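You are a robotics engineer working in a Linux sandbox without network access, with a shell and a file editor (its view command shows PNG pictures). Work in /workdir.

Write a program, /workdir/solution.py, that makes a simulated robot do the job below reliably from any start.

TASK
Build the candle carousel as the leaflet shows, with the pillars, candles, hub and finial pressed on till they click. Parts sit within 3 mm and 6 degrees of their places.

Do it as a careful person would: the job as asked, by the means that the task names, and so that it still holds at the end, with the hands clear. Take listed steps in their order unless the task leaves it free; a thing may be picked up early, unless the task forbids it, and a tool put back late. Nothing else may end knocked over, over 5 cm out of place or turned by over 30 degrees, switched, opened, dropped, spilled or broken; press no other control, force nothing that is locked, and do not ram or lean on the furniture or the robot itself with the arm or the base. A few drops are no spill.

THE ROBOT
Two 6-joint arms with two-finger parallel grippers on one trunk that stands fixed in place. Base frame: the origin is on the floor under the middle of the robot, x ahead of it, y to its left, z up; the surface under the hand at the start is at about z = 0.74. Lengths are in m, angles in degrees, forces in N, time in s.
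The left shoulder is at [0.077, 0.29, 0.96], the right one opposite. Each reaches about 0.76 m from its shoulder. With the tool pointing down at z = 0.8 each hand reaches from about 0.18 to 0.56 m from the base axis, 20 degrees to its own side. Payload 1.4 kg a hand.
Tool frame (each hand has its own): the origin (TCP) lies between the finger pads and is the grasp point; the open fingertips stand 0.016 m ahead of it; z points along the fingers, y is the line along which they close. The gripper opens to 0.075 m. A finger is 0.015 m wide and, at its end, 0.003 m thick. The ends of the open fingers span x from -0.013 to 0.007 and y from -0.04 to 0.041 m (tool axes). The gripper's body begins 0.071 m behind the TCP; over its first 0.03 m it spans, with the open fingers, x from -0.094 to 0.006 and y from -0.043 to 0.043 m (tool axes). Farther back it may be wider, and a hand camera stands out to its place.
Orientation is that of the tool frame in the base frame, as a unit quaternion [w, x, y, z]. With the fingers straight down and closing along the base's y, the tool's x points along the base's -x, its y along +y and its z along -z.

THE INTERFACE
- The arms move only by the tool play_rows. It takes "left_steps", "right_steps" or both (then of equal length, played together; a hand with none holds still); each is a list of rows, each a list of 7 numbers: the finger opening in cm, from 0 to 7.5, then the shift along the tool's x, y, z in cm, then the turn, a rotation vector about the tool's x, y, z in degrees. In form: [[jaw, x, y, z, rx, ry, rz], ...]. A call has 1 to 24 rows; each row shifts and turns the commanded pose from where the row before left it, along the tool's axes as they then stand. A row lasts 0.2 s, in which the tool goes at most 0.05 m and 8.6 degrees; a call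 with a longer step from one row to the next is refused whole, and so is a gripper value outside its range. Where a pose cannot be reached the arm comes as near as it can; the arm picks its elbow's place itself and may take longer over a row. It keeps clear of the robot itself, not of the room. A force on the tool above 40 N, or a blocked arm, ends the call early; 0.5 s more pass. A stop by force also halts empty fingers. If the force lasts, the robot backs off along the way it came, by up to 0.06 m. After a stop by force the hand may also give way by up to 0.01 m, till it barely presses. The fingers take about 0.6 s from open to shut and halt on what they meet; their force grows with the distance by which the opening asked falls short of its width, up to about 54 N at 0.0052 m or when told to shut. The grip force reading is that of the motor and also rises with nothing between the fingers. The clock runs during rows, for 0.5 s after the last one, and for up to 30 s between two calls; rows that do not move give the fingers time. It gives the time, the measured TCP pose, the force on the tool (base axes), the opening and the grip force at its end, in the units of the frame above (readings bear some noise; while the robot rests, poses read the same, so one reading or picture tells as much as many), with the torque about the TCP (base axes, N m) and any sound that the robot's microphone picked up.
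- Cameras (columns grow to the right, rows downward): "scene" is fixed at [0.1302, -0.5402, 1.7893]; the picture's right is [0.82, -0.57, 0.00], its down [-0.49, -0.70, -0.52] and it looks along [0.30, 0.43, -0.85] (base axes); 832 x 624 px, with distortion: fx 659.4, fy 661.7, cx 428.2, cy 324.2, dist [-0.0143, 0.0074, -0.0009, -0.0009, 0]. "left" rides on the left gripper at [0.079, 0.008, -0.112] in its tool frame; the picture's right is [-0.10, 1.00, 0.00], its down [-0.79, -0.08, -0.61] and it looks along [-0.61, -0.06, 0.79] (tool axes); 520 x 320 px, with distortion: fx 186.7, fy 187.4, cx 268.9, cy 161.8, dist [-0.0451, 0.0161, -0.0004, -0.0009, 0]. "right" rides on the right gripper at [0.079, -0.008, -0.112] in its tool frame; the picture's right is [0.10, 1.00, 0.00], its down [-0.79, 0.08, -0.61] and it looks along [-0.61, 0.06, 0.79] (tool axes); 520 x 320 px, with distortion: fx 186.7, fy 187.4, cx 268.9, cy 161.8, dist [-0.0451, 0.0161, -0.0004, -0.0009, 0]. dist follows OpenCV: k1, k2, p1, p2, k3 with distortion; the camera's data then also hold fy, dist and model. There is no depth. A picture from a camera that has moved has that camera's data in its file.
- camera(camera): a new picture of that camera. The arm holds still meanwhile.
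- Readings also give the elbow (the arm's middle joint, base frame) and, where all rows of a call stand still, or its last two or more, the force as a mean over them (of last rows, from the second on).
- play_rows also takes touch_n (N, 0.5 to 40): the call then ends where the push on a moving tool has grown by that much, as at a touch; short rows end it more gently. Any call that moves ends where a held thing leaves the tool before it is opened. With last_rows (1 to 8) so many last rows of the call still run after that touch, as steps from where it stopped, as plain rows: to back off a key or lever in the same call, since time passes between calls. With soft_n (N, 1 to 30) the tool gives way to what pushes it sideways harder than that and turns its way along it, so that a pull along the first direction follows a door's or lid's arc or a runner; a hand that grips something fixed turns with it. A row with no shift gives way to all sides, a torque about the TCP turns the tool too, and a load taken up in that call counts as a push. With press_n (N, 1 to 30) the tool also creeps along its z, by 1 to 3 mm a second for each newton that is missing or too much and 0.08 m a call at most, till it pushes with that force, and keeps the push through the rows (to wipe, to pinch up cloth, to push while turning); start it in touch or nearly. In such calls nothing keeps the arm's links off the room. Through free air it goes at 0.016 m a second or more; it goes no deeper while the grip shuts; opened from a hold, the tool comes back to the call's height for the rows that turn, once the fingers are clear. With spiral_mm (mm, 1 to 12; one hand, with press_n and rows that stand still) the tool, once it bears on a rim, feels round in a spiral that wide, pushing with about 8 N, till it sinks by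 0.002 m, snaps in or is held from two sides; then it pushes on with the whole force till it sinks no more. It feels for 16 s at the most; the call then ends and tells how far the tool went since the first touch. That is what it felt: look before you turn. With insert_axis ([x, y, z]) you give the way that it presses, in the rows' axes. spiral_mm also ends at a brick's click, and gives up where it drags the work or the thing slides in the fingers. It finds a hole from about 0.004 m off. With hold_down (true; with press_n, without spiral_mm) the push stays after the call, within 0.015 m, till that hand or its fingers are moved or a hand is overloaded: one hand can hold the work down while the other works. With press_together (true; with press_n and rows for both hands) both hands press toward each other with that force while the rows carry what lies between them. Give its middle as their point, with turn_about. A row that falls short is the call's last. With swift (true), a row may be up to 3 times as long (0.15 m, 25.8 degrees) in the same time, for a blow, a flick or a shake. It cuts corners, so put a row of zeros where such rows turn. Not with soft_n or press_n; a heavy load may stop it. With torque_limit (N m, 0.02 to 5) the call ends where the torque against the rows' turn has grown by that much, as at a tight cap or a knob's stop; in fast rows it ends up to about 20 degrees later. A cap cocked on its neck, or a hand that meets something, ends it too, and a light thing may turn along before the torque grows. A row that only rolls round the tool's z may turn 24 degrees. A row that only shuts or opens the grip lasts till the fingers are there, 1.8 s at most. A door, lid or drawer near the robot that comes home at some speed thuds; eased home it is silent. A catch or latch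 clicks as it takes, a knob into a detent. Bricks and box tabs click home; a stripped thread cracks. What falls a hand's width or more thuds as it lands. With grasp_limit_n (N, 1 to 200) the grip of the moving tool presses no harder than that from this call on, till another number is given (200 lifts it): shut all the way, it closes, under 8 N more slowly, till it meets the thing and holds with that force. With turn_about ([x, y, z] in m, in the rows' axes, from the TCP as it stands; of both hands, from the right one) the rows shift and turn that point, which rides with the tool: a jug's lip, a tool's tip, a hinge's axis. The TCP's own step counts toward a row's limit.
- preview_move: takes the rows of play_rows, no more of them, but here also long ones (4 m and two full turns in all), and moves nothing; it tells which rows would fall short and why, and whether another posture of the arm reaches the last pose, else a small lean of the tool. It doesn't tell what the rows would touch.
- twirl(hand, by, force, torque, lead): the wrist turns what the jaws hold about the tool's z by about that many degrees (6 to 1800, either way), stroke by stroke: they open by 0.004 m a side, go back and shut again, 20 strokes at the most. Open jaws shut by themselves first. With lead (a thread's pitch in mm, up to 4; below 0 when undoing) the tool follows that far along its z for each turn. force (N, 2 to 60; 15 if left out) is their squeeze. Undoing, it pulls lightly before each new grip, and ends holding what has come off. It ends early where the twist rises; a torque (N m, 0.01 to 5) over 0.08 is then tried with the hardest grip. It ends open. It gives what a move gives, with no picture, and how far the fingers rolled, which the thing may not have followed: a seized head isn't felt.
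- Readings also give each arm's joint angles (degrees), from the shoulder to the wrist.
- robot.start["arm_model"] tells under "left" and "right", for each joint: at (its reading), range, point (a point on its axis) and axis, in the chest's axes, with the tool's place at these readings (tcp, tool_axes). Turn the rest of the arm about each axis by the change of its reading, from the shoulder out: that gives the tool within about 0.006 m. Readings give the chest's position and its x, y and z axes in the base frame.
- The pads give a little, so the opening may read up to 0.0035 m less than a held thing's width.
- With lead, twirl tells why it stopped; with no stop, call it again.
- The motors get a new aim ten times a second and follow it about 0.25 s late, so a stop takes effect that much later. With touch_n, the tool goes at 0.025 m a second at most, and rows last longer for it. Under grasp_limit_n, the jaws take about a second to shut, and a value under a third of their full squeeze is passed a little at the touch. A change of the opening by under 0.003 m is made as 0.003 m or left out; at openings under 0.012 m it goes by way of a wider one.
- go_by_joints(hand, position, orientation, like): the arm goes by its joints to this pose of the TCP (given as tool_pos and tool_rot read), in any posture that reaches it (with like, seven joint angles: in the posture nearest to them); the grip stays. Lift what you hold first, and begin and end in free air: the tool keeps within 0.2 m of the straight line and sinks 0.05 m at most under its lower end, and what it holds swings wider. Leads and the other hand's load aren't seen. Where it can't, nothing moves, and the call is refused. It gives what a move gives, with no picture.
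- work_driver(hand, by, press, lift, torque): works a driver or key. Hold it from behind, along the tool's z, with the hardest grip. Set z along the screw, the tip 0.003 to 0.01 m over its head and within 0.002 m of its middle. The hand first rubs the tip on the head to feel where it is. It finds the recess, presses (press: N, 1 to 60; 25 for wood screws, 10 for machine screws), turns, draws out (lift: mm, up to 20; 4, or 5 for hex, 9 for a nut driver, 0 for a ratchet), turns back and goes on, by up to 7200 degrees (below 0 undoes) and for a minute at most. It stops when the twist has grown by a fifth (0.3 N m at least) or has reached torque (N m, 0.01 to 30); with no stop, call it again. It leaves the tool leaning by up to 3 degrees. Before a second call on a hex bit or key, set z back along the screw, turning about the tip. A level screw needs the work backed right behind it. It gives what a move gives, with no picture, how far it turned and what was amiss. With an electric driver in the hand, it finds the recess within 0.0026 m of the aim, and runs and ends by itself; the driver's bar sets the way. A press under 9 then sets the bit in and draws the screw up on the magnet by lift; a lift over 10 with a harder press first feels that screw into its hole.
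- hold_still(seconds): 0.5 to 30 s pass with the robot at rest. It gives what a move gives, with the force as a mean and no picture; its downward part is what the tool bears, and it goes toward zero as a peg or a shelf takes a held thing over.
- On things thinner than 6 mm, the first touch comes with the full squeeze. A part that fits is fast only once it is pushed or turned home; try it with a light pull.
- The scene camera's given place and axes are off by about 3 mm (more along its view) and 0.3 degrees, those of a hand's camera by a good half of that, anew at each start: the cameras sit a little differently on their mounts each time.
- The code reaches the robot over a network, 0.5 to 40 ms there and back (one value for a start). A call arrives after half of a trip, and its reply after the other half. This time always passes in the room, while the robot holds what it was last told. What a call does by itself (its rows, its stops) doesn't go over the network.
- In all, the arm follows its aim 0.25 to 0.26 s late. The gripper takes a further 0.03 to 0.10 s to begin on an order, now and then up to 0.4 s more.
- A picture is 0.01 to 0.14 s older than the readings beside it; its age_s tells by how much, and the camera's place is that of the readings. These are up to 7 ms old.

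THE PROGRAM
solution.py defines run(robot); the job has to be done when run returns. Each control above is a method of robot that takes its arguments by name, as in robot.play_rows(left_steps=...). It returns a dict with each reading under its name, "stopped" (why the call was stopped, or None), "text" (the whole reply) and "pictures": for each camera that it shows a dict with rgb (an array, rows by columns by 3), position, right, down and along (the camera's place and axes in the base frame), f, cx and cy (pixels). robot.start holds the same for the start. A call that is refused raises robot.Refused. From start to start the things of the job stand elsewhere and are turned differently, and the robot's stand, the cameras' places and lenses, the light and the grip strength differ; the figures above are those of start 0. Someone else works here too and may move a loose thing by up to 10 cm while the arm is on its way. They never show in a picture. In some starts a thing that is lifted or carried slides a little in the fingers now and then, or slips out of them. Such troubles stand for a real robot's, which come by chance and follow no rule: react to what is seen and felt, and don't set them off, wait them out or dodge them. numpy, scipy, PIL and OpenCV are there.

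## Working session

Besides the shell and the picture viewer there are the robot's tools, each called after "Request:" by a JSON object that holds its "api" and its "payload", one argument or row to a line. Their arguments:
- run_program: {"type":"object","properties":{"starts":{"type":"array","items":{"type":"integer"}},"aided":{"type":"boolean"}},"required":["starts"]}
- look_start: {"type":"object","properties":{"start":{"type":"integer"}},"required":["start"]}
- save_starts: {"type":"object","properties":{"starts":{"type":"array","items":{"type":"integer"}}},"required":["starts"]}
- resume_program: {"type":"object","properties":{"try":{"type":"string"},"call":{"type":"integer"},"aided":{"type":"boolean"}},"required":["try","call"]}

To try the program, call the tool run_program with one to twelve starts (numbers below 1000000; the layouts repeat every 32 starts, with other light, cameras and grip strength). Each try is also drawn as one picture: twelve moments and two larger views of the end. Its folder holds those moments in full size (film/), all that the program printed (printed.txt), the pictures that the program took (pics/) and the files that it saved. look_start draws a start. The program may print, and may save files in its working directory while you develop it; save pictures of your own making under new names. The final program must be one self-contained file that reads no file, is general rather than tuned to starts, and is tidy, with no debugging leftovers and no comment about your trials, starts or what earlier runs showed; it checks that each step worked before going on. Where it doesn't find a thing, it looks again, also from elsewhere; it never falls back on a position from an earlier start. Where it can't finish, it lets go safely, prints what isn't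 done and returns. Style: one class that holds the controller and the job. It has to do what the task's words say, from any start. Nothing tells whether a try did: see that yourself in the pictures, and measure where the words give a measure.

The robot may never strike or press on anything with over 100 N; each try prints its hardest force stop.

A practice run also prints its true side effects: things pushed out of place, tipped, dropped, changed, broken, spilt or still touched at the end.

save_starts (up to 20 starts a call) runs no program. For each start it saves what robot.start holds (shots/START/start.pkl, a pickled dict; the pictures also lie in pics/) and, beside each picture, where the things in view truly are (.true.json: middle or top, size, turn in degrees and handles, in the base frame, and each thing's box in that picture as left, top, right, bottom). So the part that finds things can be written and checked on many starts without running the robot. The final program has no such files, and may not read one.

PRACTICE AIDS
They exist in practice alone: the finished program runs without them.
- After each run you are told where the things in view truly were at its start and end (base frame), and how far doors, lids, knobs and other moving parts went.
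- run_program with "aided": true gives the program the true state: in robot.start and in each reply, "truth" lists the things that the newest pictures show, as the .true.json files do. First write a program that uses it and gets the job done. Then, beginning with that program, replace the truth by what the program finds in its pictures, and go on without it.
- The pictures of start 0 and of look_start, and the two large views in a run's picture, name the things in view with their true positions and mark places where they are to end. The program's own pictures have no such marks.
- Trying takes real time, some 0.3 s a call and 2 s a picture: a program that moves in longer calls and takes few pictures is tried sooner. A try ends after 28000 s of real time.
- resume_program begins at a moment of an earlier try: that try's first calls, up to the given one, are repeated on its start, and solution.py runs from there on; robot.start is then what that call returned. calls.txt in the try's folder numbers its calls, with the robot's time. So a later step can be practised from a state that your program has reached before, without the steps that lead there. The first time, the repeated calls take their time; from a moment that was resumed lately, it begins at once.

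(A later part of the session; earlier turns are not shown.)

```bash
cd /workdir && cat src/i_job.py
```

```text
    # ------------------------------------------------------------ handling

    def engage(self, arm, jaw):
        """Get the other arm out of the way and choose this one's opening."""
        self.park(self.other(arm))
        arm.jaw = jaw

    def confirm(self, arm, part):
        """Look at a loose part from close by; it has to lie about where it was taken to."""
        expected, view = part.T, self.look(arm)
        self.review(view, part if part.kind in self.fallen else None)
        self.note("confirm", part.kind, "%.2f/%d" % agreement(view.cache["found"], part), part in self.things, gap(expected, part.T)[:3] / MM, gap(expected, part.T)[3:] / DEG)
        if part not in self.things or not alike(part.kind, expected, part.T):
            raise Trouble(f"the {part.kind} lies otherwise than expected")

    def lose(self, part):
        """Forget where a part is, so that it is looked for anew, lying in any way."""
        self.assume(part, part.T, None, FIRM)
        self.things = [thing for thing in self.things if thing is not part]
        self.fallen.add(part.kind)
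        part.seat = None

    def grasp(self, move):
        """Shut the jaws on a part, if it lies as the move expects."""
        arm, part, grip, jaw = move.arm, move.part, move.grip, JAWS[move.part.kind]
        self.engage(arm, jaw)
        self.travel(arm, backed(part.T @ move.hold))
        self.confirm(arm, part)
        if np.isinf(self.rate(arm, part.T @ move.hold, jaw, self.solids(part), ease=1)):
            raise Trouble(f"there is no room to grip the {part.kind}")
        self.glide(arm, part.T @ move.hold, 0.008)
        view = self.look(arm)
        self.note("near", "%.2f/%d" % agreement(view.cache["found"], part))
        if not part.seat and not shows(view, part, 0.25):
            self.glide(arm, backed(arm.hand.T))
            self.lose(part)
            raise Trouble(f"the {part.kind} is not between the jaws")
        self.settle(arm, part.T @ move.hold, 1 * MM, 1.2 * MM)
        if np.linalg.norm(gap(arm.hand.T, part.T @ move.hold)[:3]) > 4 * MM:
            self.note("kept", gap(arm.hand.T, part.T @ move.hold)[:3] / MM, arm.force)
            self.glide(arm, backed(arm.hand.T))
            raise Trouble(f"something keeps the jaws from the {part.kind}")
        point, held = apply(move.hold @ inv(grip.hold), grip.point), inv(arm.hand.T) @ part.T
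        self.set_jaw(arm, 0)
        self.note("shut", round(arm.opening / MM, 1), round(grip.width / MM, 1), gap(part.T @ move.hold, arm.hand.T)[:3] / MM)
        if abs(arm.opening + PAD_GIVE - grip.width) > (5 * MM if grip.askew else 3.5 * MM):
            self.let_go(arm, jaw)
            raise Trouble(f"the jaws missed the {part.kind}")
        across = held[:3, 1] * np.sign(held[1, 1]) if part.kind == "vane" else unit(Y - held[:3, 2] * held[1, 2])
        R = (np.eye(3) if grip.askew and arm.opening > 10.3 * MM else swing(across, Y)) @ held[:3, :3]
        doubt = IN_HAND * (1 + grip.askew) + (part.kind == "yoke") * np.r_[0, 0, 0, 3 * DEG * np.abs(R[:, 2])]
        self.assume(part, arm.hand.T @ pose(apply(held, point) * (1, 0, 1) - R @ point, R), arm.hand, doubt, point)
        arm.load = part

    def let_go(self, arm, jaw):
        arm.load = None
        self.set_jaw(arm, jaw)
        self.glide(arm, backed(arm.hand.T))

    def check_load(self, arm, viewer=None):
        """Look at what the hand holds and find it anew if it has slid. Tells whether it has stayed put."""
        part, before, view = arm.load, arm.load.local, self.look(viewer or arm)
        self.note("load", "%.2f/%d" % agreement(view.cache["found"], part))
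        if not shows(view, part, 0.5):
            slides = self.rng.normal(size=(4000, 6)) * SLIDE * self.rng.uniform(0.2, 1, (4000, 1))
            hits, best = math.prod(agreement(view.cache["found"], part)), None
            self.things.remove(part)
            canvas = make_canvas(view, self.things + self.robot_parts, self.table)
            self.probe.kind, self.probe.shape = part.kind, part.shape
            sightings = [self.sight(canvas, part.T @ spin(turn * DEG), arm.hand, 0)
                         for turn in ((0, -8, 8, -16, 16) if part.kind == "yoke" else (0,))]
            sightings.append(self.best_sighting(canvas, arm.hand.T @ nudged(pose(), slides) @ before, arm.hand, 0))
            self.things.append(part)
            self.note("SLID?", "%.0f" % hits, *["%.2f/%.0f" % (one.share, one.hits) for one in sightings])
            for sighting in sightings:
                if sighting.share > 0.55 and sighting.hits > 1.2 * hits + 4:
                    hits, best = sighting.hits, nearest_turn(sighting.T, part.T, SYMMETRY.get(part.kind))
            if best is not None:
                self.assume(part, best, arm.hand, IN_HAND, apply(inv(best), arm.hand.T[:3, 3]))
                self.align(view)
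                self.note("SLID", gap(before, part.local)[:3] / MM, gap(before, part.local)[3:] / DEG)
        change = gap(before, part.local)
        return np.linalg.norm(change[:3]) < 4 * MM and np.linalg.norm(change[3:]) < 5 * DEG

    def look_sideways(self, arm):
        """Check the load and what lies under it with the other hand's camera."""
        other, tip = self.other(arm), apply(arm.load.T, TIPS.get(arm.load.kind, np.zeros(3)))
        try:
            self.travel(other, self.vantage(other, tip, 0.17, 0.8, arm.hand.T[:3, 1]))
            self.loosen(arm.load, IN_HAND)
            self.check_load(arm, other)
            self.note("SIDE", (apply(arm.load.T, TIPS.get(arm.load.kind, np.zeros(3))) - tip) / MM)
        except Trouble:
            self.look()
        self.park(other)

    def carrying(self, arm, T, near):
        """The tool's pose, close to `near`, that gives the load pose T or one that is as good."""
        return nearest_turn(T, near @ arm.load.local, KEYED.get(arm.load.kind)) @ inv(arm.load.local)

    def bear(self, arm, tool, force):
        """The command that presses the load down with this force while the tool is at that pose."""
        return straining(arm, tool, apply(tool, arm.load.local[:3, 3]), force)

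    def descend(self, arm, tool, depth):
        """Lower the load in small steps to so far past the pose of its first touch. Returns how deep it got.

        Above the mouth the steps centre the load; below it they bear down a notch harder whenever it sticks.
        """
        tip, notch = apply(arm.load.local, TIPS.get(arm.load.kind, np.zeros(3))), 3.5 * MM / softness(arm, arm.joints)
        lag, force, height = gap(arm.hand.anchor, arm.command)[:3], 0.0, np.inf
        trace = []
        for count in range(28):
            miss = apply(arm.hand.T, tip) - apply(tool, tip)
            sank, height, aside = height - miss[2], miss[2], miss * (1, 1, 0)
            stuck, astray = sank < 0.6 * MM, aside - within(aside, 1.2 * MM)
            trace.append("%.1f,%.1f,%.1f/%.1f" % (*(miss / MM), force))
            if height < -depth or stuck and (force > 2.7 or height < min(2 * MM - depth, -SUNK)):
                break
            step = 3.5 * MM if 3 * MM - depth < height < -4 * MM or height > 9 * MM else 2 * MM
            if height > 2.5 * MM:
                waiting = np.linalg.norm(aside) > 1.2 * MM and height < 6 * MM and count < 10
                lag -= 0.7 * aside + (stuck and not waiting) * 1.5 * MM * Z
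                step = 0 if waiting else step - min(np.linalg.norm(aside) / 2, 1 * MM)
            else:
                lag -= 0.6 * astray
                force = force + notch if stuck else force / 2 if sank > 1.2 * MM else force
            self.play(arm, line(arm.command, pose(lag) @ self.bear(arm, raised(tool, height - step), force), 0.008))
        self.note("down", len(trace), *[t for t in trace if float(t.split(",")[2].split("/")[0]) < 3.5])
        return -height

    def enter(self, arm, mouth, near, depth):
        """Bring the load to the pose at which it first touches, and dab about there till it sinks in."""
        expected = mouth.T
        for count, aim in enumerate(SEARCH):
            self.glide(arm, self.carrying(arm, raised(mouth.T, 13 * MM), near), 0.006)
            if count % 5 == 1:
                self.review(self.look())
                self.look_sideways(arm)
            self.check_load(arm)
            if not self.stays(mouth, expected, 12 * MM):
                raise Trouble(f"the place for the {arm.load.kind} has moved")
            tool = pose(aim) @ self.carrying(arm, mouth.T, near)
            if self.descend(arm, tool, depth) > SUNK:
                return
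            self.pull(arm, raised(tool, 16 * MM))
            self.jostle(mouth.host)
            self.loosen(arm.load, IN_HAND / 2)
        raise Trouble(f"the {arm.load.kind} would not go in")

    def stays(self, place, T, tolerance):
        """Whether a place is still about there."""
        return (place.host is None or place.host in self.things) and np.linalg.norm(gap(place.T, T)[:3]) < tolerance

    def pull(self, arm, tool):
        """Raise the load to this pose of the tool against friction."""
        for force in (0.7, 1.5, 3):
            self.play(arm, line(arm.command, self.bear(arm, tool, -force), 0.015))
            if arm.hand.T[2, 3] > tool[2, 3] - 1.5 * MM:
                break

    def jostle(self, thing):
        """Allow for what a touch does to the thing and to those that bear it."""
        while thing is not None:
            self.loosen(thing, PLAY.get(thing.kind, FIRM) if thing.play is None else thing.play)
            thing = thing.parent

    def push_home(self, arm, place, near, forces):
        """Press the load straight down onto its seat with these forces. Tells whether it has clicked."""
        offset = arm.load.T[:3, 3] - place.T[:3, 3]
        point = place.T[:3, 3] + within(offset * (1, 1, 0), 1 * MM) + offset * Z
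        upright = self.carrying(arm, pose(point, place.T[:3, :3]), near)
        self.note("home", offset / MM, gap(upright, arm.hand.T)[3:] / DEG, "soft %.1f" % (softness(arm, arm.joints) / MM))
        clicked = self.press(arm, upright, point, forces)
        self.jostle(place.host)
        return clicked and place.clicks

    def press(self, arm, tool, point, forces):
        """Bear down at a point with one force after the other, till a click is heard. Tells whether it is."""
        snaps = self.snaps
        for force in np.minimum(forces, min(28, MOST_LEAD / softness(arm, arm.joints))):
            up, down = (np.linspace(1, force, min(most, round(force / step) + 2))[1:] for most, step in ((14, 1.5), (9, 2.5)))
            self.play(arm, list(straining(arm, tool, point, np.r_[up, force, force, down[-2::-1], 0.5])), pressing=True)
            self.note("push", round(force, 1), gap(tool, arm.hand.T)[:3] / MM, self.snaps - snaps)
            if self.snaps > snaps:
                return True
        return False

    def pin(self, part, place):
        """Take a part to stand on the axis of its place; its height stays to be measured."""
        seen = inv(place.T) @ part.T
        play = PLAY.get(part.kind, FIRM) if part.play is None else part.play
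        self.assume(part, raised(nearest_turn(place.T, part.T, KEYED.get(part.kind)), seen[2, 3]), place.host,
                    np.maximum(play, spread(0, 0, 1.5, 2)), TIPS.get(part.kind, np.zeros(3)))

    def release(self, arm, place, clicked):
        """Let go of the load, and count it as built in if it has clicked or is seen to stand in a seat."""
        part, seating = arm.load, place in self.seats[arm.load.kind]
        if place.host is None:
            self.suppose(part, nearest_turn(place.T, part.T, KEYED.get(part.kind)))
        else:
            self.pin(part, place)
        if place in self.seats["yoke"]:
            self.first("turntable").play = GUIDED
            self.pin(self.first("turntable"), self.seats["turntable"][0])
        self.let_go(arm, arm.opening + JAW_PLAY)
        view = self.picture(arm)
        if place in self.seats["turntable"] + self.seats["hub"]:
            self.find_spin(view, part, math.pi / len(SYMMETRY[part.kind]))
        if place.host is not None and place.height(part) > PROUD:
            self.note("high", round(place.height(part) / MM, 1))
            self.pick(view, part, pose(np.outer(np.linspace(-place.height(part), 0, 5), Z)) @ part.anchor)
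        self.align(view)
        self.note("RELEASED", part.kind, "%.2f/%d" % agreement(view.cache["found"], part), (inv(place.T) @ part.T)[:3, 3] / MM, "tilt %.1f" % (tilt_of(inv(place.T) @ part.T) / DEG))
        highest = place.depth - 3 * MM if self.pressings.get(part, 0) < 2 else 3 * MM
        part.seat = place if seating and (clicked or shows(view, part, 0.3) and place.height(part) < highest) else None
        if seating:
            self.served.add(place)
        if part.seat and part not in self.pressings:
            sure = clicked and place.height(part) < 1.6 * MM
            self.pressings[part], self.setbacks = (0.1 if part.kind == "pillar" else 1.5) * sure, 0
        if not part.seat and not shows(view, part, 0.3):
            self.lose(part)
        self.review(view)

    def deliver(self, arm, wish=None):
        """Put the load at the place wished for, or else wherever it can be gripped anew."""
        for _ in range(4):
            place, near = self.destination(arm, wish)
            mouths = [Place(place.host, raised(place.at, place.depth))]
            if place in self.seats["yoke"]:
                rod = self.first("turntable")
                mouths.insert(0, Place(rod, inv(rod.T) @ pose(apply(rod.T, ROD_TOP), place.T[:3, :3])))
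            expected = mouths[0].T
            self.travel(arm, self.carrying(arm, raised(expected, 25 * MM), near))
            self.loosen(arm.load, IN_HAND)
            steady = self.check_load(arm)
            self.review(self.look())
            if steady and self.stays(mouths[0], expected, 8 * MM):
                break
        clicked = False
        if place.host is None:
            self.glide(arm, self.carrying(arm, raised(place.T, 4 * MM), near), 0.006)
            self.play(arm, line(arm.command, self.bear(arm, self.carrying(arm, place.T, near), 1), 0.003))
        else:
            for mouth in mouths:
                self.enter(arm, mouth, near, place.depth - 2.7 * MM)
            clicked = self.push_home(arm, place, near, place.forces)
        self.release(arm, place, clicked)

    def draw_out(self, arm, holder):
        """Rock the load up out of its hole, and see that it has not wedged there and taken the holder along."""
        part, start, beat = arm.load, arm.hand.T, np.arange(1, 25)
        upright = pose(part.T[:3, 3], swing(part.T[:3, 2], Z) @ part.T[:3, :3])
        for rock in (1.2 * DEG, 2.5 * DEG, 4 * DEG):
            rocking = rock * np.c_[np.cos(beat), np.sin(beat)] * np.minimum(np.minimum(beat, 24 - beat) / 3, 1)[:, None]
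            tools = nudged(upright, np.c_[np.outer(beat * 0.8 * MM, Z), rocking, 0 * beat]) @ inv(part.local)
            self.play(arm, [self.bear(arm, tool, -1) for tool in tools])
            self.jostle(holder)
            view = self.look(arm)
            share, count = agreement(view.cache["found"], *self.riders(holder))
            self.note("DRAWN", holder.kind, "%.2f/%d" % (share, count), gap(start, arm.hand.T)[:3] / MM, gap(tools[-1], arm.hand.T)[3:] / DEG)
            if share > 0.3 or count < 25:
                return
            self.glide(arm, start, 0.005)
        self.suppose(part, part.T, holder)
        self.let_go(arm, JAWS[part.kind])
        raise Trouble(f"the {part.kind} sticks in the {holder.kind}")

    def carry(self, move):
        """Take a part to the place that a move names."""
        self.note("MOVE", move.part.kind, move.arm.name, "cost %.1f" % move.cost, "from", move.part.T[:3, 3] / MM, "to", move.place.host.kind if move.place.host else "table", move.place.T[:3, 3] / MM, "grip", move.grip.point / MM, move.grip.hold[:3, 2].round(2), "askew" * bool(move.grip.becomes))
        arm, holder = move.arm, move.part.parent
        self.pressings.pop(move.part, None)
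        self.grasp(move)
        if holder is None:
            self.glide(arm, raised(arm.hand.T, HOVER), 0.008)
            self.check_load(arm)
        else:
            self.draw_out(arm, holder)
            self.glide(arm, raised(arm.hand.T, HOVER - 10 * MM), 0.008)
        self.deliver(arm, move.place)

    def turn_rotor(self, kind, turn):
        """Push one of the rotor's trees or vanes along with a fingertip."""
        move, rotor = self.plan_poke(kind, turn), self.first("turntable")
        self.note("POKE", kind, round(turn / DEG), "cost %.1f" % move.cost)
        if move.arm is None:
            raise Trouble("the rotor cannot be turned")
        arm, (lead, touch) = move.arm, np.copysign(POKES[kind][2:], turn)
        offset = move.hold[:3, 3] - self.poke_point(move.part, -lead)
        self.engage(arm, 0)
        self.travel(arm, raised(move.hold, HOVER))
        self.look(arm)
        angles = np.r_[np.linspace(-lead, turn - touch, math.ceil(abs(turn + lead) / (5 * DEG))), turn - 0.8 * lead]
        tools = pose(offset + [self.poke_point(move.part, angle) for angle in angles], move.hold[:3, :3])
        self.glide(arm, tools[0], 0.008)
        self.settle(arm, tools[0], 2 * MM, 2 * MM)
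        self.play(arm, list(reading_for(arm, tools)))
        self.glide(arm, raised(arm.hand.T, HOVER))
        rotor.anchor = rotor.anchor @ spin(turn)
        view = self.picture(arm)
        self.find_spin(view, rotor, 21 * DEG)
        self.align(view)

    def drag(self, move):
        """Slide a part that cannot be gripped where it lies under a fingertip to a better place."""
        part = move.part
        self.note("DRAG", part.kind, move.arm.name, part.T[:3, 3] / MM, move.place.T[:3, 3] / MM, (part.T @ move.hold)[:3, 2].round(2))
        arm, shift = move.arm, pose(move.place.T[:3, 3] - part.T[:3, 3])
        self.engage(arm, 0)
        self.travel(arm, raised(part.T @ move.hold, HOVER))
        self.confirm(arm, part)
        start = raised(part.T @ move.hold, -2 * MM)
        self.glide(arm, raised(start, 8 * MM), 0.008)
        self.settle(arm, raised(start, 8 * MM), 2 * MM, 4 * MM)
        tools = [start] * 3 + line(start, shift @ start, 0.008)
        self.play(arm, line(arm.command, straining(arm, start, apply(start, FINGERTIP), 0), 0.008)
                  + [straining(arm, tool, apply(tool, FINGERTIP), min(2 + k, 4)) for k, tool in enumerate(tools)])
        self.play(arm, line(arm.command, reading_for(arm, raised(shift @ start, HOVER)), 0.012))
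        self.suppose(part, shift @ part.T)
        self.review(self.look(arm))

    # ------------------------------------------------------------ the job

    def built(self):
        return [thing for thing in self.things if thing.seat]

    def unclicked(self):
        """How many more of the built-in parts have to be heard to click."""
        return sum(part.seat.clicks for part in self.built()) - self.snaps + self.pops

    def amiss(self):
        """The built-in part that is likeliest not to be home, if one is heard or seen not to be."""
        if self.unclicked() > 0:
            parts = [part for part in self.built() if part.seat.clicks]
        else:
            parts = [part for part in self.built()
                     if not part.seat.clicks and part.seat.height(part) > PROUD and self.pressings.get(part, 0) < 2]
        return min(parts, key=lambda part: self.pressings.get(part, 0)) if parts and self.patience else None

    def press_again(self, part):
        """Press once more on a built-in part."""
        self.note("REPRESS", part.kind, part.T[:3, 3] / MM, self.snaps, self.pops, self.unclicked(), round(part.seat.height(part) / MM, 1))
        self.pressings[part], self.patience = self.pressings.get(part, 0) + 1, self.patience - 1
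        if part.kind == "pillar" and self.first("yoke").seat:
            return self.press_through_yoke(part)
        seat, start = part.seat, self.station(part, replace(part.seat, at=part.local))
        move = self.cheapest(part, start, [start], [0])
        if move.arm:
            self.grasp(move)
            self.push_home(move.arm, seat, move.arm.hand.T, seat.forces[1:] if seat.clicks else [seat.force + 2])
            self.release(move.arm, seat, seat.clicks)

    def press_through_yoke(self, pillar):
        """Press a pillar home with a fingertip on the yoke's arm above it."""
        base = self.first("base")
        point = apply(base.T, pillar.seat.at[:3, 3] * (0.92, 0.92, 0) + YOKE_TOP * Z)
        turns = sorted(wrap(ALL_ROUND), key=abs) if len(self.vacant("vane")) < 6 else [0]
        move = next((replace(move, turn=turn) for turn in turns
                     if (move := self.stroke([(point + 2 * MM * Z, self.solids(turn=turn))])).cost < np.inf), None)
        if move is None:
            raise Trouble("no finger gets at the yoke")
        if move.turn:
            self.pressings[pillar] -= 0.7
            return self.turn_rotor("vane", np.clip(move.turn, -POKE, POKE))
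        self.engage(move.arm, 0)
        self.travel(move.arm, backed(move.hold))
        self.look(move.arm)
        move.hold[:3, 3] += apply(base.T, pillar.seat.at[:3, 3] * (0.92, 0.92, 0) + YOKE_TOP * Z) - point
        self.glide(move.arm, raised(move.hold, 3 * MM), 0.008)
        self.settle(move.arm, raised(move.hold, 2 * MM), 1.5 * MM, 2 * MM)
        self.press(move.arm, raised(move.arm.hand.T, -3 * MM), point, pillar.seat.force + np.array([2, 7]))
        self.glide(move.arm, backed(raised(move.hold, 6 * MM)), 0.008)
        self.jostle(self.first("yoke"))

    def advance(self, kind):
        """Do the next thing toward seating a part of this kind."""
        parts = [thing for thing in self.loose() if thing.kind == kind]
        if self.first("base") not in self.things:
            return self.search("base", 10)
        if not parts:
            return self.search(kind, 10)
        move = kind in ("turntable", "pillar", "yoke") and self.clearing() or self.choose(parts)
        if move.part is None:
            part = parts[self.rng.integers(len(parts))]
            move = self.plan_drag(part)
        if move.part is None:
            self.lose(part)
            raise Trouble(f"the hands cannot get at the {kind}")
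        if move.grip is None:
            self.drag(move)
        elif move.turn:
            self.turn_rotor(POKED[kind], np.clip(move.turn, -POKE, POKE))
        else:
            self.carry(move)

    def inspect(self):
        """Look the carousel over from both sides."""
        middle = apply(self.first("base").T, 0.14 * Z)
        for part in self.built():
            self.loosen(part, spread(0, 0, 0.7, 0))
        for arm in self.arms:
            self.engage(arm, WIDE)
            self.travel(arm, self.vantage(arm, middle, 0.3, 0.88, unit((middle - arm.foot) * (1, 1, 0))))
            self.review(self.look(arm))
        self.note("INSPECT", *["%s %.1f" % (part.kind[:3], part.seat.height(part) / MM) for part in self.built()])

    def empty_hands(self):
        """Set down whatever a setback has left in a hand."""
        for arm in self.arms:
            if arm.load and arm.opening < EMPTY:
                self.lose(arm.load)
                arm.load = None
            elif arm.load and arm.load.seat:
                self.release(arm, arm.load.seat, True)
            elif arm.load:
                self.glide(arm, raised(arm.hand.T, HOVER), 0.008, pressing=True)
                self.check_load(arm)
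                self.deliver(arm)

    def next_kind(self):
        return next((kind for kind in SEATS if self.vacant(kind)), None)

    def build(self):
        """Take one step after the other, each after a new look, till a last look finds all in place."""
        self.survey()
        self.setbacks, inspected = 0, False
        for _ in range(200):
            self.note("STEP", self.next_kind())
            try:
                self.empty_hands()
                self.review(self.look())
                part, kind = self.amiss(), self.next_kind()
                if part or kind:
                    inspected = False
                    self.press_again(part) if part else self.advance(kind)
                elif inspected:
                    return
                else:
                    inspected = True
                    self.inspect()
            except Trouble as trouble:
                self.note("TROUBLE", trouble)
                self.setbacks += 1
                print("Setback:", trouble)
            if self.setbacks > 10:
                return

    def run(self):
        for step in (self.build, self.empty_hands, self.empty_hands, *(functools.partial(self.park, arm) for arm in self.arms)):
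            try:
                step()
            except Trouble as trouble:
                print("Setback:", trouble)
        left = [f"{len(self.vacant(kind))} x {kind} not built in" for kind in SEATS if self.vacant(kind)]
        left += [f"{self.unclicked()} not heard to click"] * (self.unclicked() > 0)
        print("Not done: " + ", ".join(left) if left else "All parts are built in.")
```

```bash
cd /workdir && cat src/f_control.py
```

```text
from e_body import *
# ---------------------------------------------------------------- the controller and the job

WIDE, EMPTY = 0.075, 0.003
TOUCHING = np.array([14, 14, 7])     # force readings that the joints' friction does not explain
MOST_LEAD = 0.228                    # of the command over the tool, beyond which the arm counts as blocked
POKE, REGRIP = 60 * DEG, 4.0     # the rotor's turn by one poke, and the cost of gripping anew
SURVEY = ((0.22, 0.12), (0.1, 0.1), (0.12, 0.44), (0.36, 0.42))     # from the table's near edge and to the side
KIT = {"leaflet": 1, "base": 1, "tray": 1, "rack": 1, "yoke": 1, "turntable": 1, "block": 1, "hub": 1, "pillar": 3,
       "candle": 3, "vane": 6, "tree": 3, "finial": 1}


class Trouble(Exception):
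    """A step that did not work as planned."""


@dataclass(eq=False)
class Arm:
    name: str
    foot: np.ndarray
    hand: Frame                 # anchored at the reading
    camera: Frame
    fingers: list
    command: np.ndarray
    jaw: float = WIDE
    opening: float = WIDE
    joints: np.ndarray = None
    force: np.ndarray = None
    load: Frame = None


@dataclass(order=True)
class Sighting:
    """A pose that a picture suggests for a thing, with the share of its edges that are seen there."""
    merit: float = 0
    share: float = 0
    T: np.ndarray = field(default=None, compare=False)
    holder: Frame = field(default=None, compare=False)
    size: int = field(default=0, compare=False)
    hits: float = field(default=0, compare=False)


@dataclass
class Station:
    """A place for a part, after a turn of the rotor: by arm and grip, the cost of holding it there and the tool's pose."""
    place: Place
    turn: float
    penalty: float
    costs: np.ndarray
    tools: np.ndarray


@dataclass(eq=False)
class Move:
    """One carry (or, with no grip, drag) of a part to a place, after a turn of the rotor.

    `hold` is the tool's pose in the part's frame.
    """
    cost: float = np.inf
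    part: Frame = None
    arm: Arm = None
    grip: Grip = None
    hold: np.ndarray = None
    place: Place = None
    turn: float = 0.0

    def __lt__(self, other):
        return self.cost < other.cost


class Carousel:
    """Finds the kit's parts, builds the carousel from them and checks each step."""

    def __init__(self, robot):
        self.robot = robot
        self.state, self.covariance, self.used = np.zeros(330), np.zeros((330, 330)), 0
        self.things, self.robot_parts, self.snaps, self.pops = [], [], 0, 0
        self.arms = [self.make_arm(name, robot.start) for name in HANDS]
        self.scene = self.track(Frame(camera_pose(robot.start["pictures"]["scene"])), spread(3, 0.3, 4))
        self.kit = [Frame(pose(), None, kind, SHAPES[kind]) for kind, count in KIT.items() for _ in range(count)]
        self.table, self.rng, self.tried = np.array([(0.35, -0.5), (0.8, 0.6)]), np.random.default_rng(0), []
        self.probe, self.fallen, self.served = Frame(pose()), set(), set()
        self.pressings, self.patience, self.setbacks = {}, 15, 0
        self.seats = {kind: [Place(self.first(host), at, depth, force) for at in poses]
                      for kind, (host, poses, depth, force) in SEATS.items()}
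        self.read(robot.start)

    def first(self, kind):
        return next(thing for thing in self.kit if thing.kind == kind)

    def riders(self, thing):
        """The thing and the known things that move with it."""
        return [rider for rider in self.things if any(frame is thing for frame, _, _ in lineage(rider))]

    def other(self, arm):
        return self.arms[1 - self.arms.index(arm)]

    def make_arm(self, name, start):
        reading = tool_pose(start, name)
        hand = self.track(Frame(reading), ARM_SPREAD)
        hand.error[6:10] = SAG
        camera = self.track(Frame(inv(reading) @ camera_pose(start["pictures"][name]), hand), spread(1.8, 0.2))
        fingers = [Frame(pose(), hand, "finger", shape) for shape in FINGER_SHAPES]
        self.robot_parts += fingers + [Frame(pose(), hand, "palm", PALM_SHAPE)]
        foot = np.add(start["chest position"], start["arm_model"][name]["point"][0])
        return Arm(name, foot, hand, camera, fingers, reading)

    # ------------------------------------------------------------ the joint estimate

    def track(self, frame, deviations):
        """Let the frame's error start afresh at zero with these standard deviations."""
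        if not len(frame.rows):
            frame.rows = np.arange(self.used, self.used + len(deviations))
            frame.error, frame.basis = self.state[self.used:self.used + len(deviations)], np.eye(6, len(deviations))
            self.used += len(deviations)
        frame.error[:] = self.covariance[frame.rows] = self.covariance[:, frame.rows] = 0
        self.loosen(frame, deviations)
        return frame

    def loosen(self, frame, deviations):
        self.covariance[frame.rows, frame.rows] += deviations ** 2

    def assume(self, thing, T, parent, deviations, pivot=None):
        """Take the thing to have pose T and to move with that parent; it may be turned about its pivot."""
        thing.parent, thing.anchor = parent, T if parent is None else inv(parent.T) @ T
        self.track(thing, deviations)
        thing.basis[:3, 3:] = skew(thing.anchor[:3, :3] @ (thing.shape.centre if pivot is None else pivot))

    def doubt(self, frame):
        """Standard deviations of the frame's pose in its parent."""
        return np.sqrt(np.diag(frame.basis @ self.covariance[np.ix_(frame.rows, frame.rows)] @ frame.basis.T))

    def fit(self, views, wanted, free, reaches, prior=None):
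        """Move the free frames till the wanted things' outlines lie on the pictures' edges.

        Returns the outlines, and the rows and information with which `learn` narrows the covariance.
        """
        rows = np.concatenate([frame.rows for frame in free])
        prior = self.state.copy() if prior is None else prior
        spread_of, found, information = self.covariance[np.ix_(rows, rows)], [], np.zeros((len(rows), len(rows)))
        for stage, reach in enumerate(reaches):
            if stage % 2 == 0:
                found = [o for view in views for o in outlines(view, wanted, self.things + self.robot_parts, reach=reach)]
            for _ in range(2 if found else 0):
                rates, offsets, trust = edge_equations(found, free, reach)
                drift = (self.state - prior)[rows]
                offsets = offsets + rates @ drift
                for scale in (reach, 0.5 * reach, max(0.6, 0.3 * reach)):
                    weight = trust / (1 + ((offsets - rates @ drift) / scale) ** 2) ** 2 / max(1, reach / 2) ** 2
                    information = rates.T @ (rates * weight[:, None])
                    gain = np.linalg.solve(np.eye(len(rows)) + information @ spread_of, rates.T @ (weight * offsets))
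                    drift = spread_of @ gain
                self.state[:] = prior + self.covariance[:, rows] @ gain
        for outline in found:
            match(outline, 1.5)
        return found, (rows, information)

    def learn(self, rows, information):
        columns = self.covariance[:, rows]
        self.covariance -= columns @ np.linalg.solve(np.eye(len(rows)) + information @ columns[rows],
                                                     information) @ columns.T
        self.covariance = (self.covariance + self.covariance.T) / 2

    # ------------------------------------------------------------ moving

    def read(self, reply):
        """Take over the readings of both arms."""
        for arm in self.arms:
            joints = np.delete(reply[arm.name + "_joint angles"], 2) * DEG
            if arm.joints is not None:
                rows, kept = arm.hand.rows[-6:], math.exp(-np.linalg.norm(joints - arm.joints) / (25 * DEG))
                self.state[rows] *= kept
                self.covariance[rows] *= kept
                self.covariance[:, rows] *= kept
                self.covariance[rows, rows] += (1 - kept ** 2) * SLACK ** 2
            arm.joints, arm.opening, arm.force = joints, reply[arm.name + "_opening"], reply[arm.name + "_ft_force"]
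            arm.hand.anchor, arm.hand.basis = tool_pose(reply, arm.name), error_basis(arm, joints)
            for finger, sign in zip(arm.fingers, (1, -1)):
                finger.anchor = pose(sign * arm.opening / 2 * Y)

    def play(self, arm, targets, pressing=False):
        """Command the tool through these poses, one row each where they are near enough. Returns the last reply."""
        targets = [T for start, end in zip([arm.command, *targets], targets) for T in line(start, end, 0.048)]
        for first in range(0, len(targets), 24):
            rows, command = [], arm.command
            for T in targets[first:first + 24]:
                step = inv(command) @ T
                row = np.r_[100 * arm.jaw, 100 * step[:3, 3], rotvec(step[:3, :3]) / DEG].round(2)
                command = command @ pose(row[1:4] / 100, rot(row[4:] * DEG))
                rows.append(row.tolist())
            try:
                reply = self.robot.play_rows(**{arm.name + "_steps": rows})
            except self.robot.Refused as refusal:
                raise Trouble(f"a move was refused: {refusal}") from refusal
            self.read(reply)
            heard = "".join(reply["text"].split("heard:")[1:])
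            self.snaps += heard.count("snap") + heard.count("click")
            self.pops += heard.count("pop")
            held_up = reply["stopped"] or "out of reach" in reply["text"]
            arm.command = arm.hand.anchor if held_up else command
            if arm.load and arm.opening < EMPTY:
                raise Trouble(f"the {arm.load.kind} slipped out")
            if held_up and not pressing:
                raise Trouble(f"the {arm.name} arm was held up")
            if held_up:
                break
        return reply

    def glide(self, arm, goal, stride=0.012, **options):
        """Move the tool straight to a true pose."""
        return self.play(arm, line(arm.command, reading_for(arm, goal), stride), **options)

    def set_jaw(self, arm, jaw):
        arm.jaw = min(jaw, WIDE)
        self.play(arm, [arm.command])

    def settle(self, arm, goal, across, along):
        """Creep to a true pose despite friction, unless something is in the way."""
        for _ in range(6):
            miss = gap(arm.hand.T, goal)
            if np.linalg.norm(miss[:2]) < across and abs(miss[2]) < along or (np.abs(arm.force) > TOUCHING).any():
                break
            self.play(arm, line(arm.command, nudged(arm.command, miss * (1, 1, 0.8, 0.5, 0.5, 0.5)), 0.006))

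    def rotor(self):
        """The built-in things that turn with the turntable."""
        return [thing for thing in self.riders(self.first("turntable")) if thing.seat]

    def turning(self, turn):
        """The motion of the rotor when it is turned so far."""
        axle = self.seats["turntable"][0].T
        return axle @ spin(turn) @ inv(axle)

    def solids(self, ignored=None, turn=0.0):
        """What an arm has to keep clear of, also as it would stand after a turn of the rotor."""
        rotor, motion = self.rotor() if turn else (), self.turning(turn)
        return [(TRUNK, pose())] + [(thing.shape, motion @ thing.T if thing in rotor else thing.T)
                                    for thing in self.things if thing is not ignored]

    def room(self, arm, q, balls, solids):
        """The arm's clearance from the solids and from the other arm in each of these postures."""
        other = self.other(arm)
        centres, radii = body_balls(arm, q, balls)
        theirs, their_radii = body_balls(other, other.joints[None], BULK)
        ours, our_radii = body_balls(arm, q, BULK)
        apart = np.linalg.norm(ours[:, :, None] - theirs[0], axis=-1) - our_radii[:, None] - their_radii
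        return np.minimum(clearance(centres, radii, solids), apart.min((1, 2)))

    def route(self, arm, goal):
        """A clear way to a true pose, as postures with their clearances."""
        balls = hand_balls(max(arm.jaw, arm.opening))
        balls = np.vstack([balls, load_balls(arm.load)]) if arm.load else balls
        solids, start = self.solids(arm.load), arm.hand.T
        (first, last), (_, slack) = joints_for(arm, np.array([start, goal]))
        if slack < -3 * DEG:
            raise Trouble(f"out of the {arm.name} arm's reach")
        ends = self.room(arm, np.array([first, last]), balls, solids)
        for batch, plans in enumerate(via_postures(arm, start, goal, self.rng)):
            paths = [posture_path(arm, [first, *vias, last]) for vias in plans]
            rooms = np.split(self.room(arm, np.vstack([q for q, _ in paths]), balls, solids),
                             np.cumsum([len(q) for q, _ in paths])[:-1])
            options = []
            for (q, travelled), room in zip(paths, rooms):
                away = np.maximum(np.array([travelled, travelled[-1] - travelled]) - 0.06, 0)
                needed = np.minimum((np.minimum(ends - 2 * MM, 0.8 * ends)[:, None] + 0.15 * away).min(0), (14 - batch) * MM)
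                if (room >= needed).all():
                    options.append(((np.diff(travelled) / stride_for(room[1:])).sum(), q, travelled, room))
            if options:
                return min(options, key=lambda option: option[0])[1:]
        raise Trouble(f"no clear way for the {arm.name} arm")

    def travel(self, arm, goal):
        """Move to a true pose around whatever stands in the way, slowly where there is little room."""
        q, travelled, room = self.route(arm, goal)
        stride = np.minimum(stride_for(room), 0.012 + 0.4 * np.minimum(travelled, travelled[-1] - travelled))
        clock = np.r_[0, np.cumsum(np.diff(travelled) / np.minimum(stride[1:], stride[:-1]))]
        ticks = np.linspace(0, clock[-1], math.ceil(clock[-1] + 0.01) + 1)[1:]
        q = np.stack([np.interp(ticks, clock, column) for column in q.T], 1)
        self.play(arm, list(reading_for(arm, linkage(arm, q)[2])))
        arm.command = nudged(arm.command, gap(arm.command, arm.hand.anchor) * (0.3, 0.3, 0.45, 0.3, 0.3, 0.3))

    def park(self, arm):
        if np.abs(arm.joints - PARKED).max() > 10 * DEG:
            self.travel(arm, linkage(arm, PARKED)[2])

    # ------------------------------------------------------------ looking

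    def picture(self, arm=None):
        name = arm.name if arm else "scene"
        return make_view(self.robot.camera(camera=name)["pictures"][name], arm.camera if arm else self.scene)

    def look(self, arm=None):
        return self.align(self.picture(arm))

    def align(self, view):
        """Bring the estimate into line with a picture."""
        arm, prior = next((arm for arm in self.arms if arm.camera is view.camera), None), self.state.copy()
        wanted = self.things + (arm.fingers if arm and not arm.load else [])
        free = list({frame: 0 for end in wanted + [view.camera] for frame, _, _ in lineage(end) if len(frame.rows)})
        for thing in self.things:
            self.loosen(thing, spread(0.1, 0.05, 0.03))
        unsure = self.doubt(arm.hand)[3:].max() / DEG if arm else 0
        if unsure > 0.6:
            fixed = [thing for thing in wanted if thing.parent is not arm.hand]
            turn = best_turn(view, outlines(view, fixed, self.things + self.robot_parts, 6, 8), min(6, 2.5 * unsure))
            nudge = gap(arm.hand.T, view.T @ pose(R=rot(turn)) @ inv(arm.camera.local))
            pull = self.covariance[:, arm.hand.rows] @ arm.hand.basis.T
            self.state += pull @ np.linalg.solve(arm.hand.basis @ pull[arm.hand.rows], nudge)
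        found, evidence = self.fit([view], wanted, free, (6, 4, 3, 2, 1.5) if unsure > 0.6 else (4, 3, 2, 1.5), prior)
        self.learn(*evidence)
        view.cache["found"] = found
        return view

    def pick(self, view, thing, anchors, bias=0):
        """Give a thing the anchor at which a picture shows most edges of it and of what it bears, or the first one."""
        merits = []
        for thing.anchor in anchors:
            found = outlines(view, self.riders(thing), self.things + self.robot_parts)
            for outline in found:
                match(outline, 2)
            merits.append(sum((o.trust * np.exp(-(o.offsets / 2.5) ** 2) - 0.3).sum() for o in found))
        merits[0] += bias
        thing.anchor = anchors[np.argmax(merits)]
        self.note("pick", thing.kind, gap(anchors[0], thing.anchor) / np.repeat([MM, DEG], 3), bias, int(max(merits) - merits[0]), int(max(merits) - np.median(merits)))

    def find_spin(self, view, thing, most, bias=0):
        """Spin a thing by the angle up to `most` that fits a picture best."""
        self.pick(view, thing, thing.anchor @ spin(np.r_[0, np.arange(-most, most + 0.01, 3 * DEG)]), bias)
        self.loosen(thing, spread(0, 0, 0, 3))
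```

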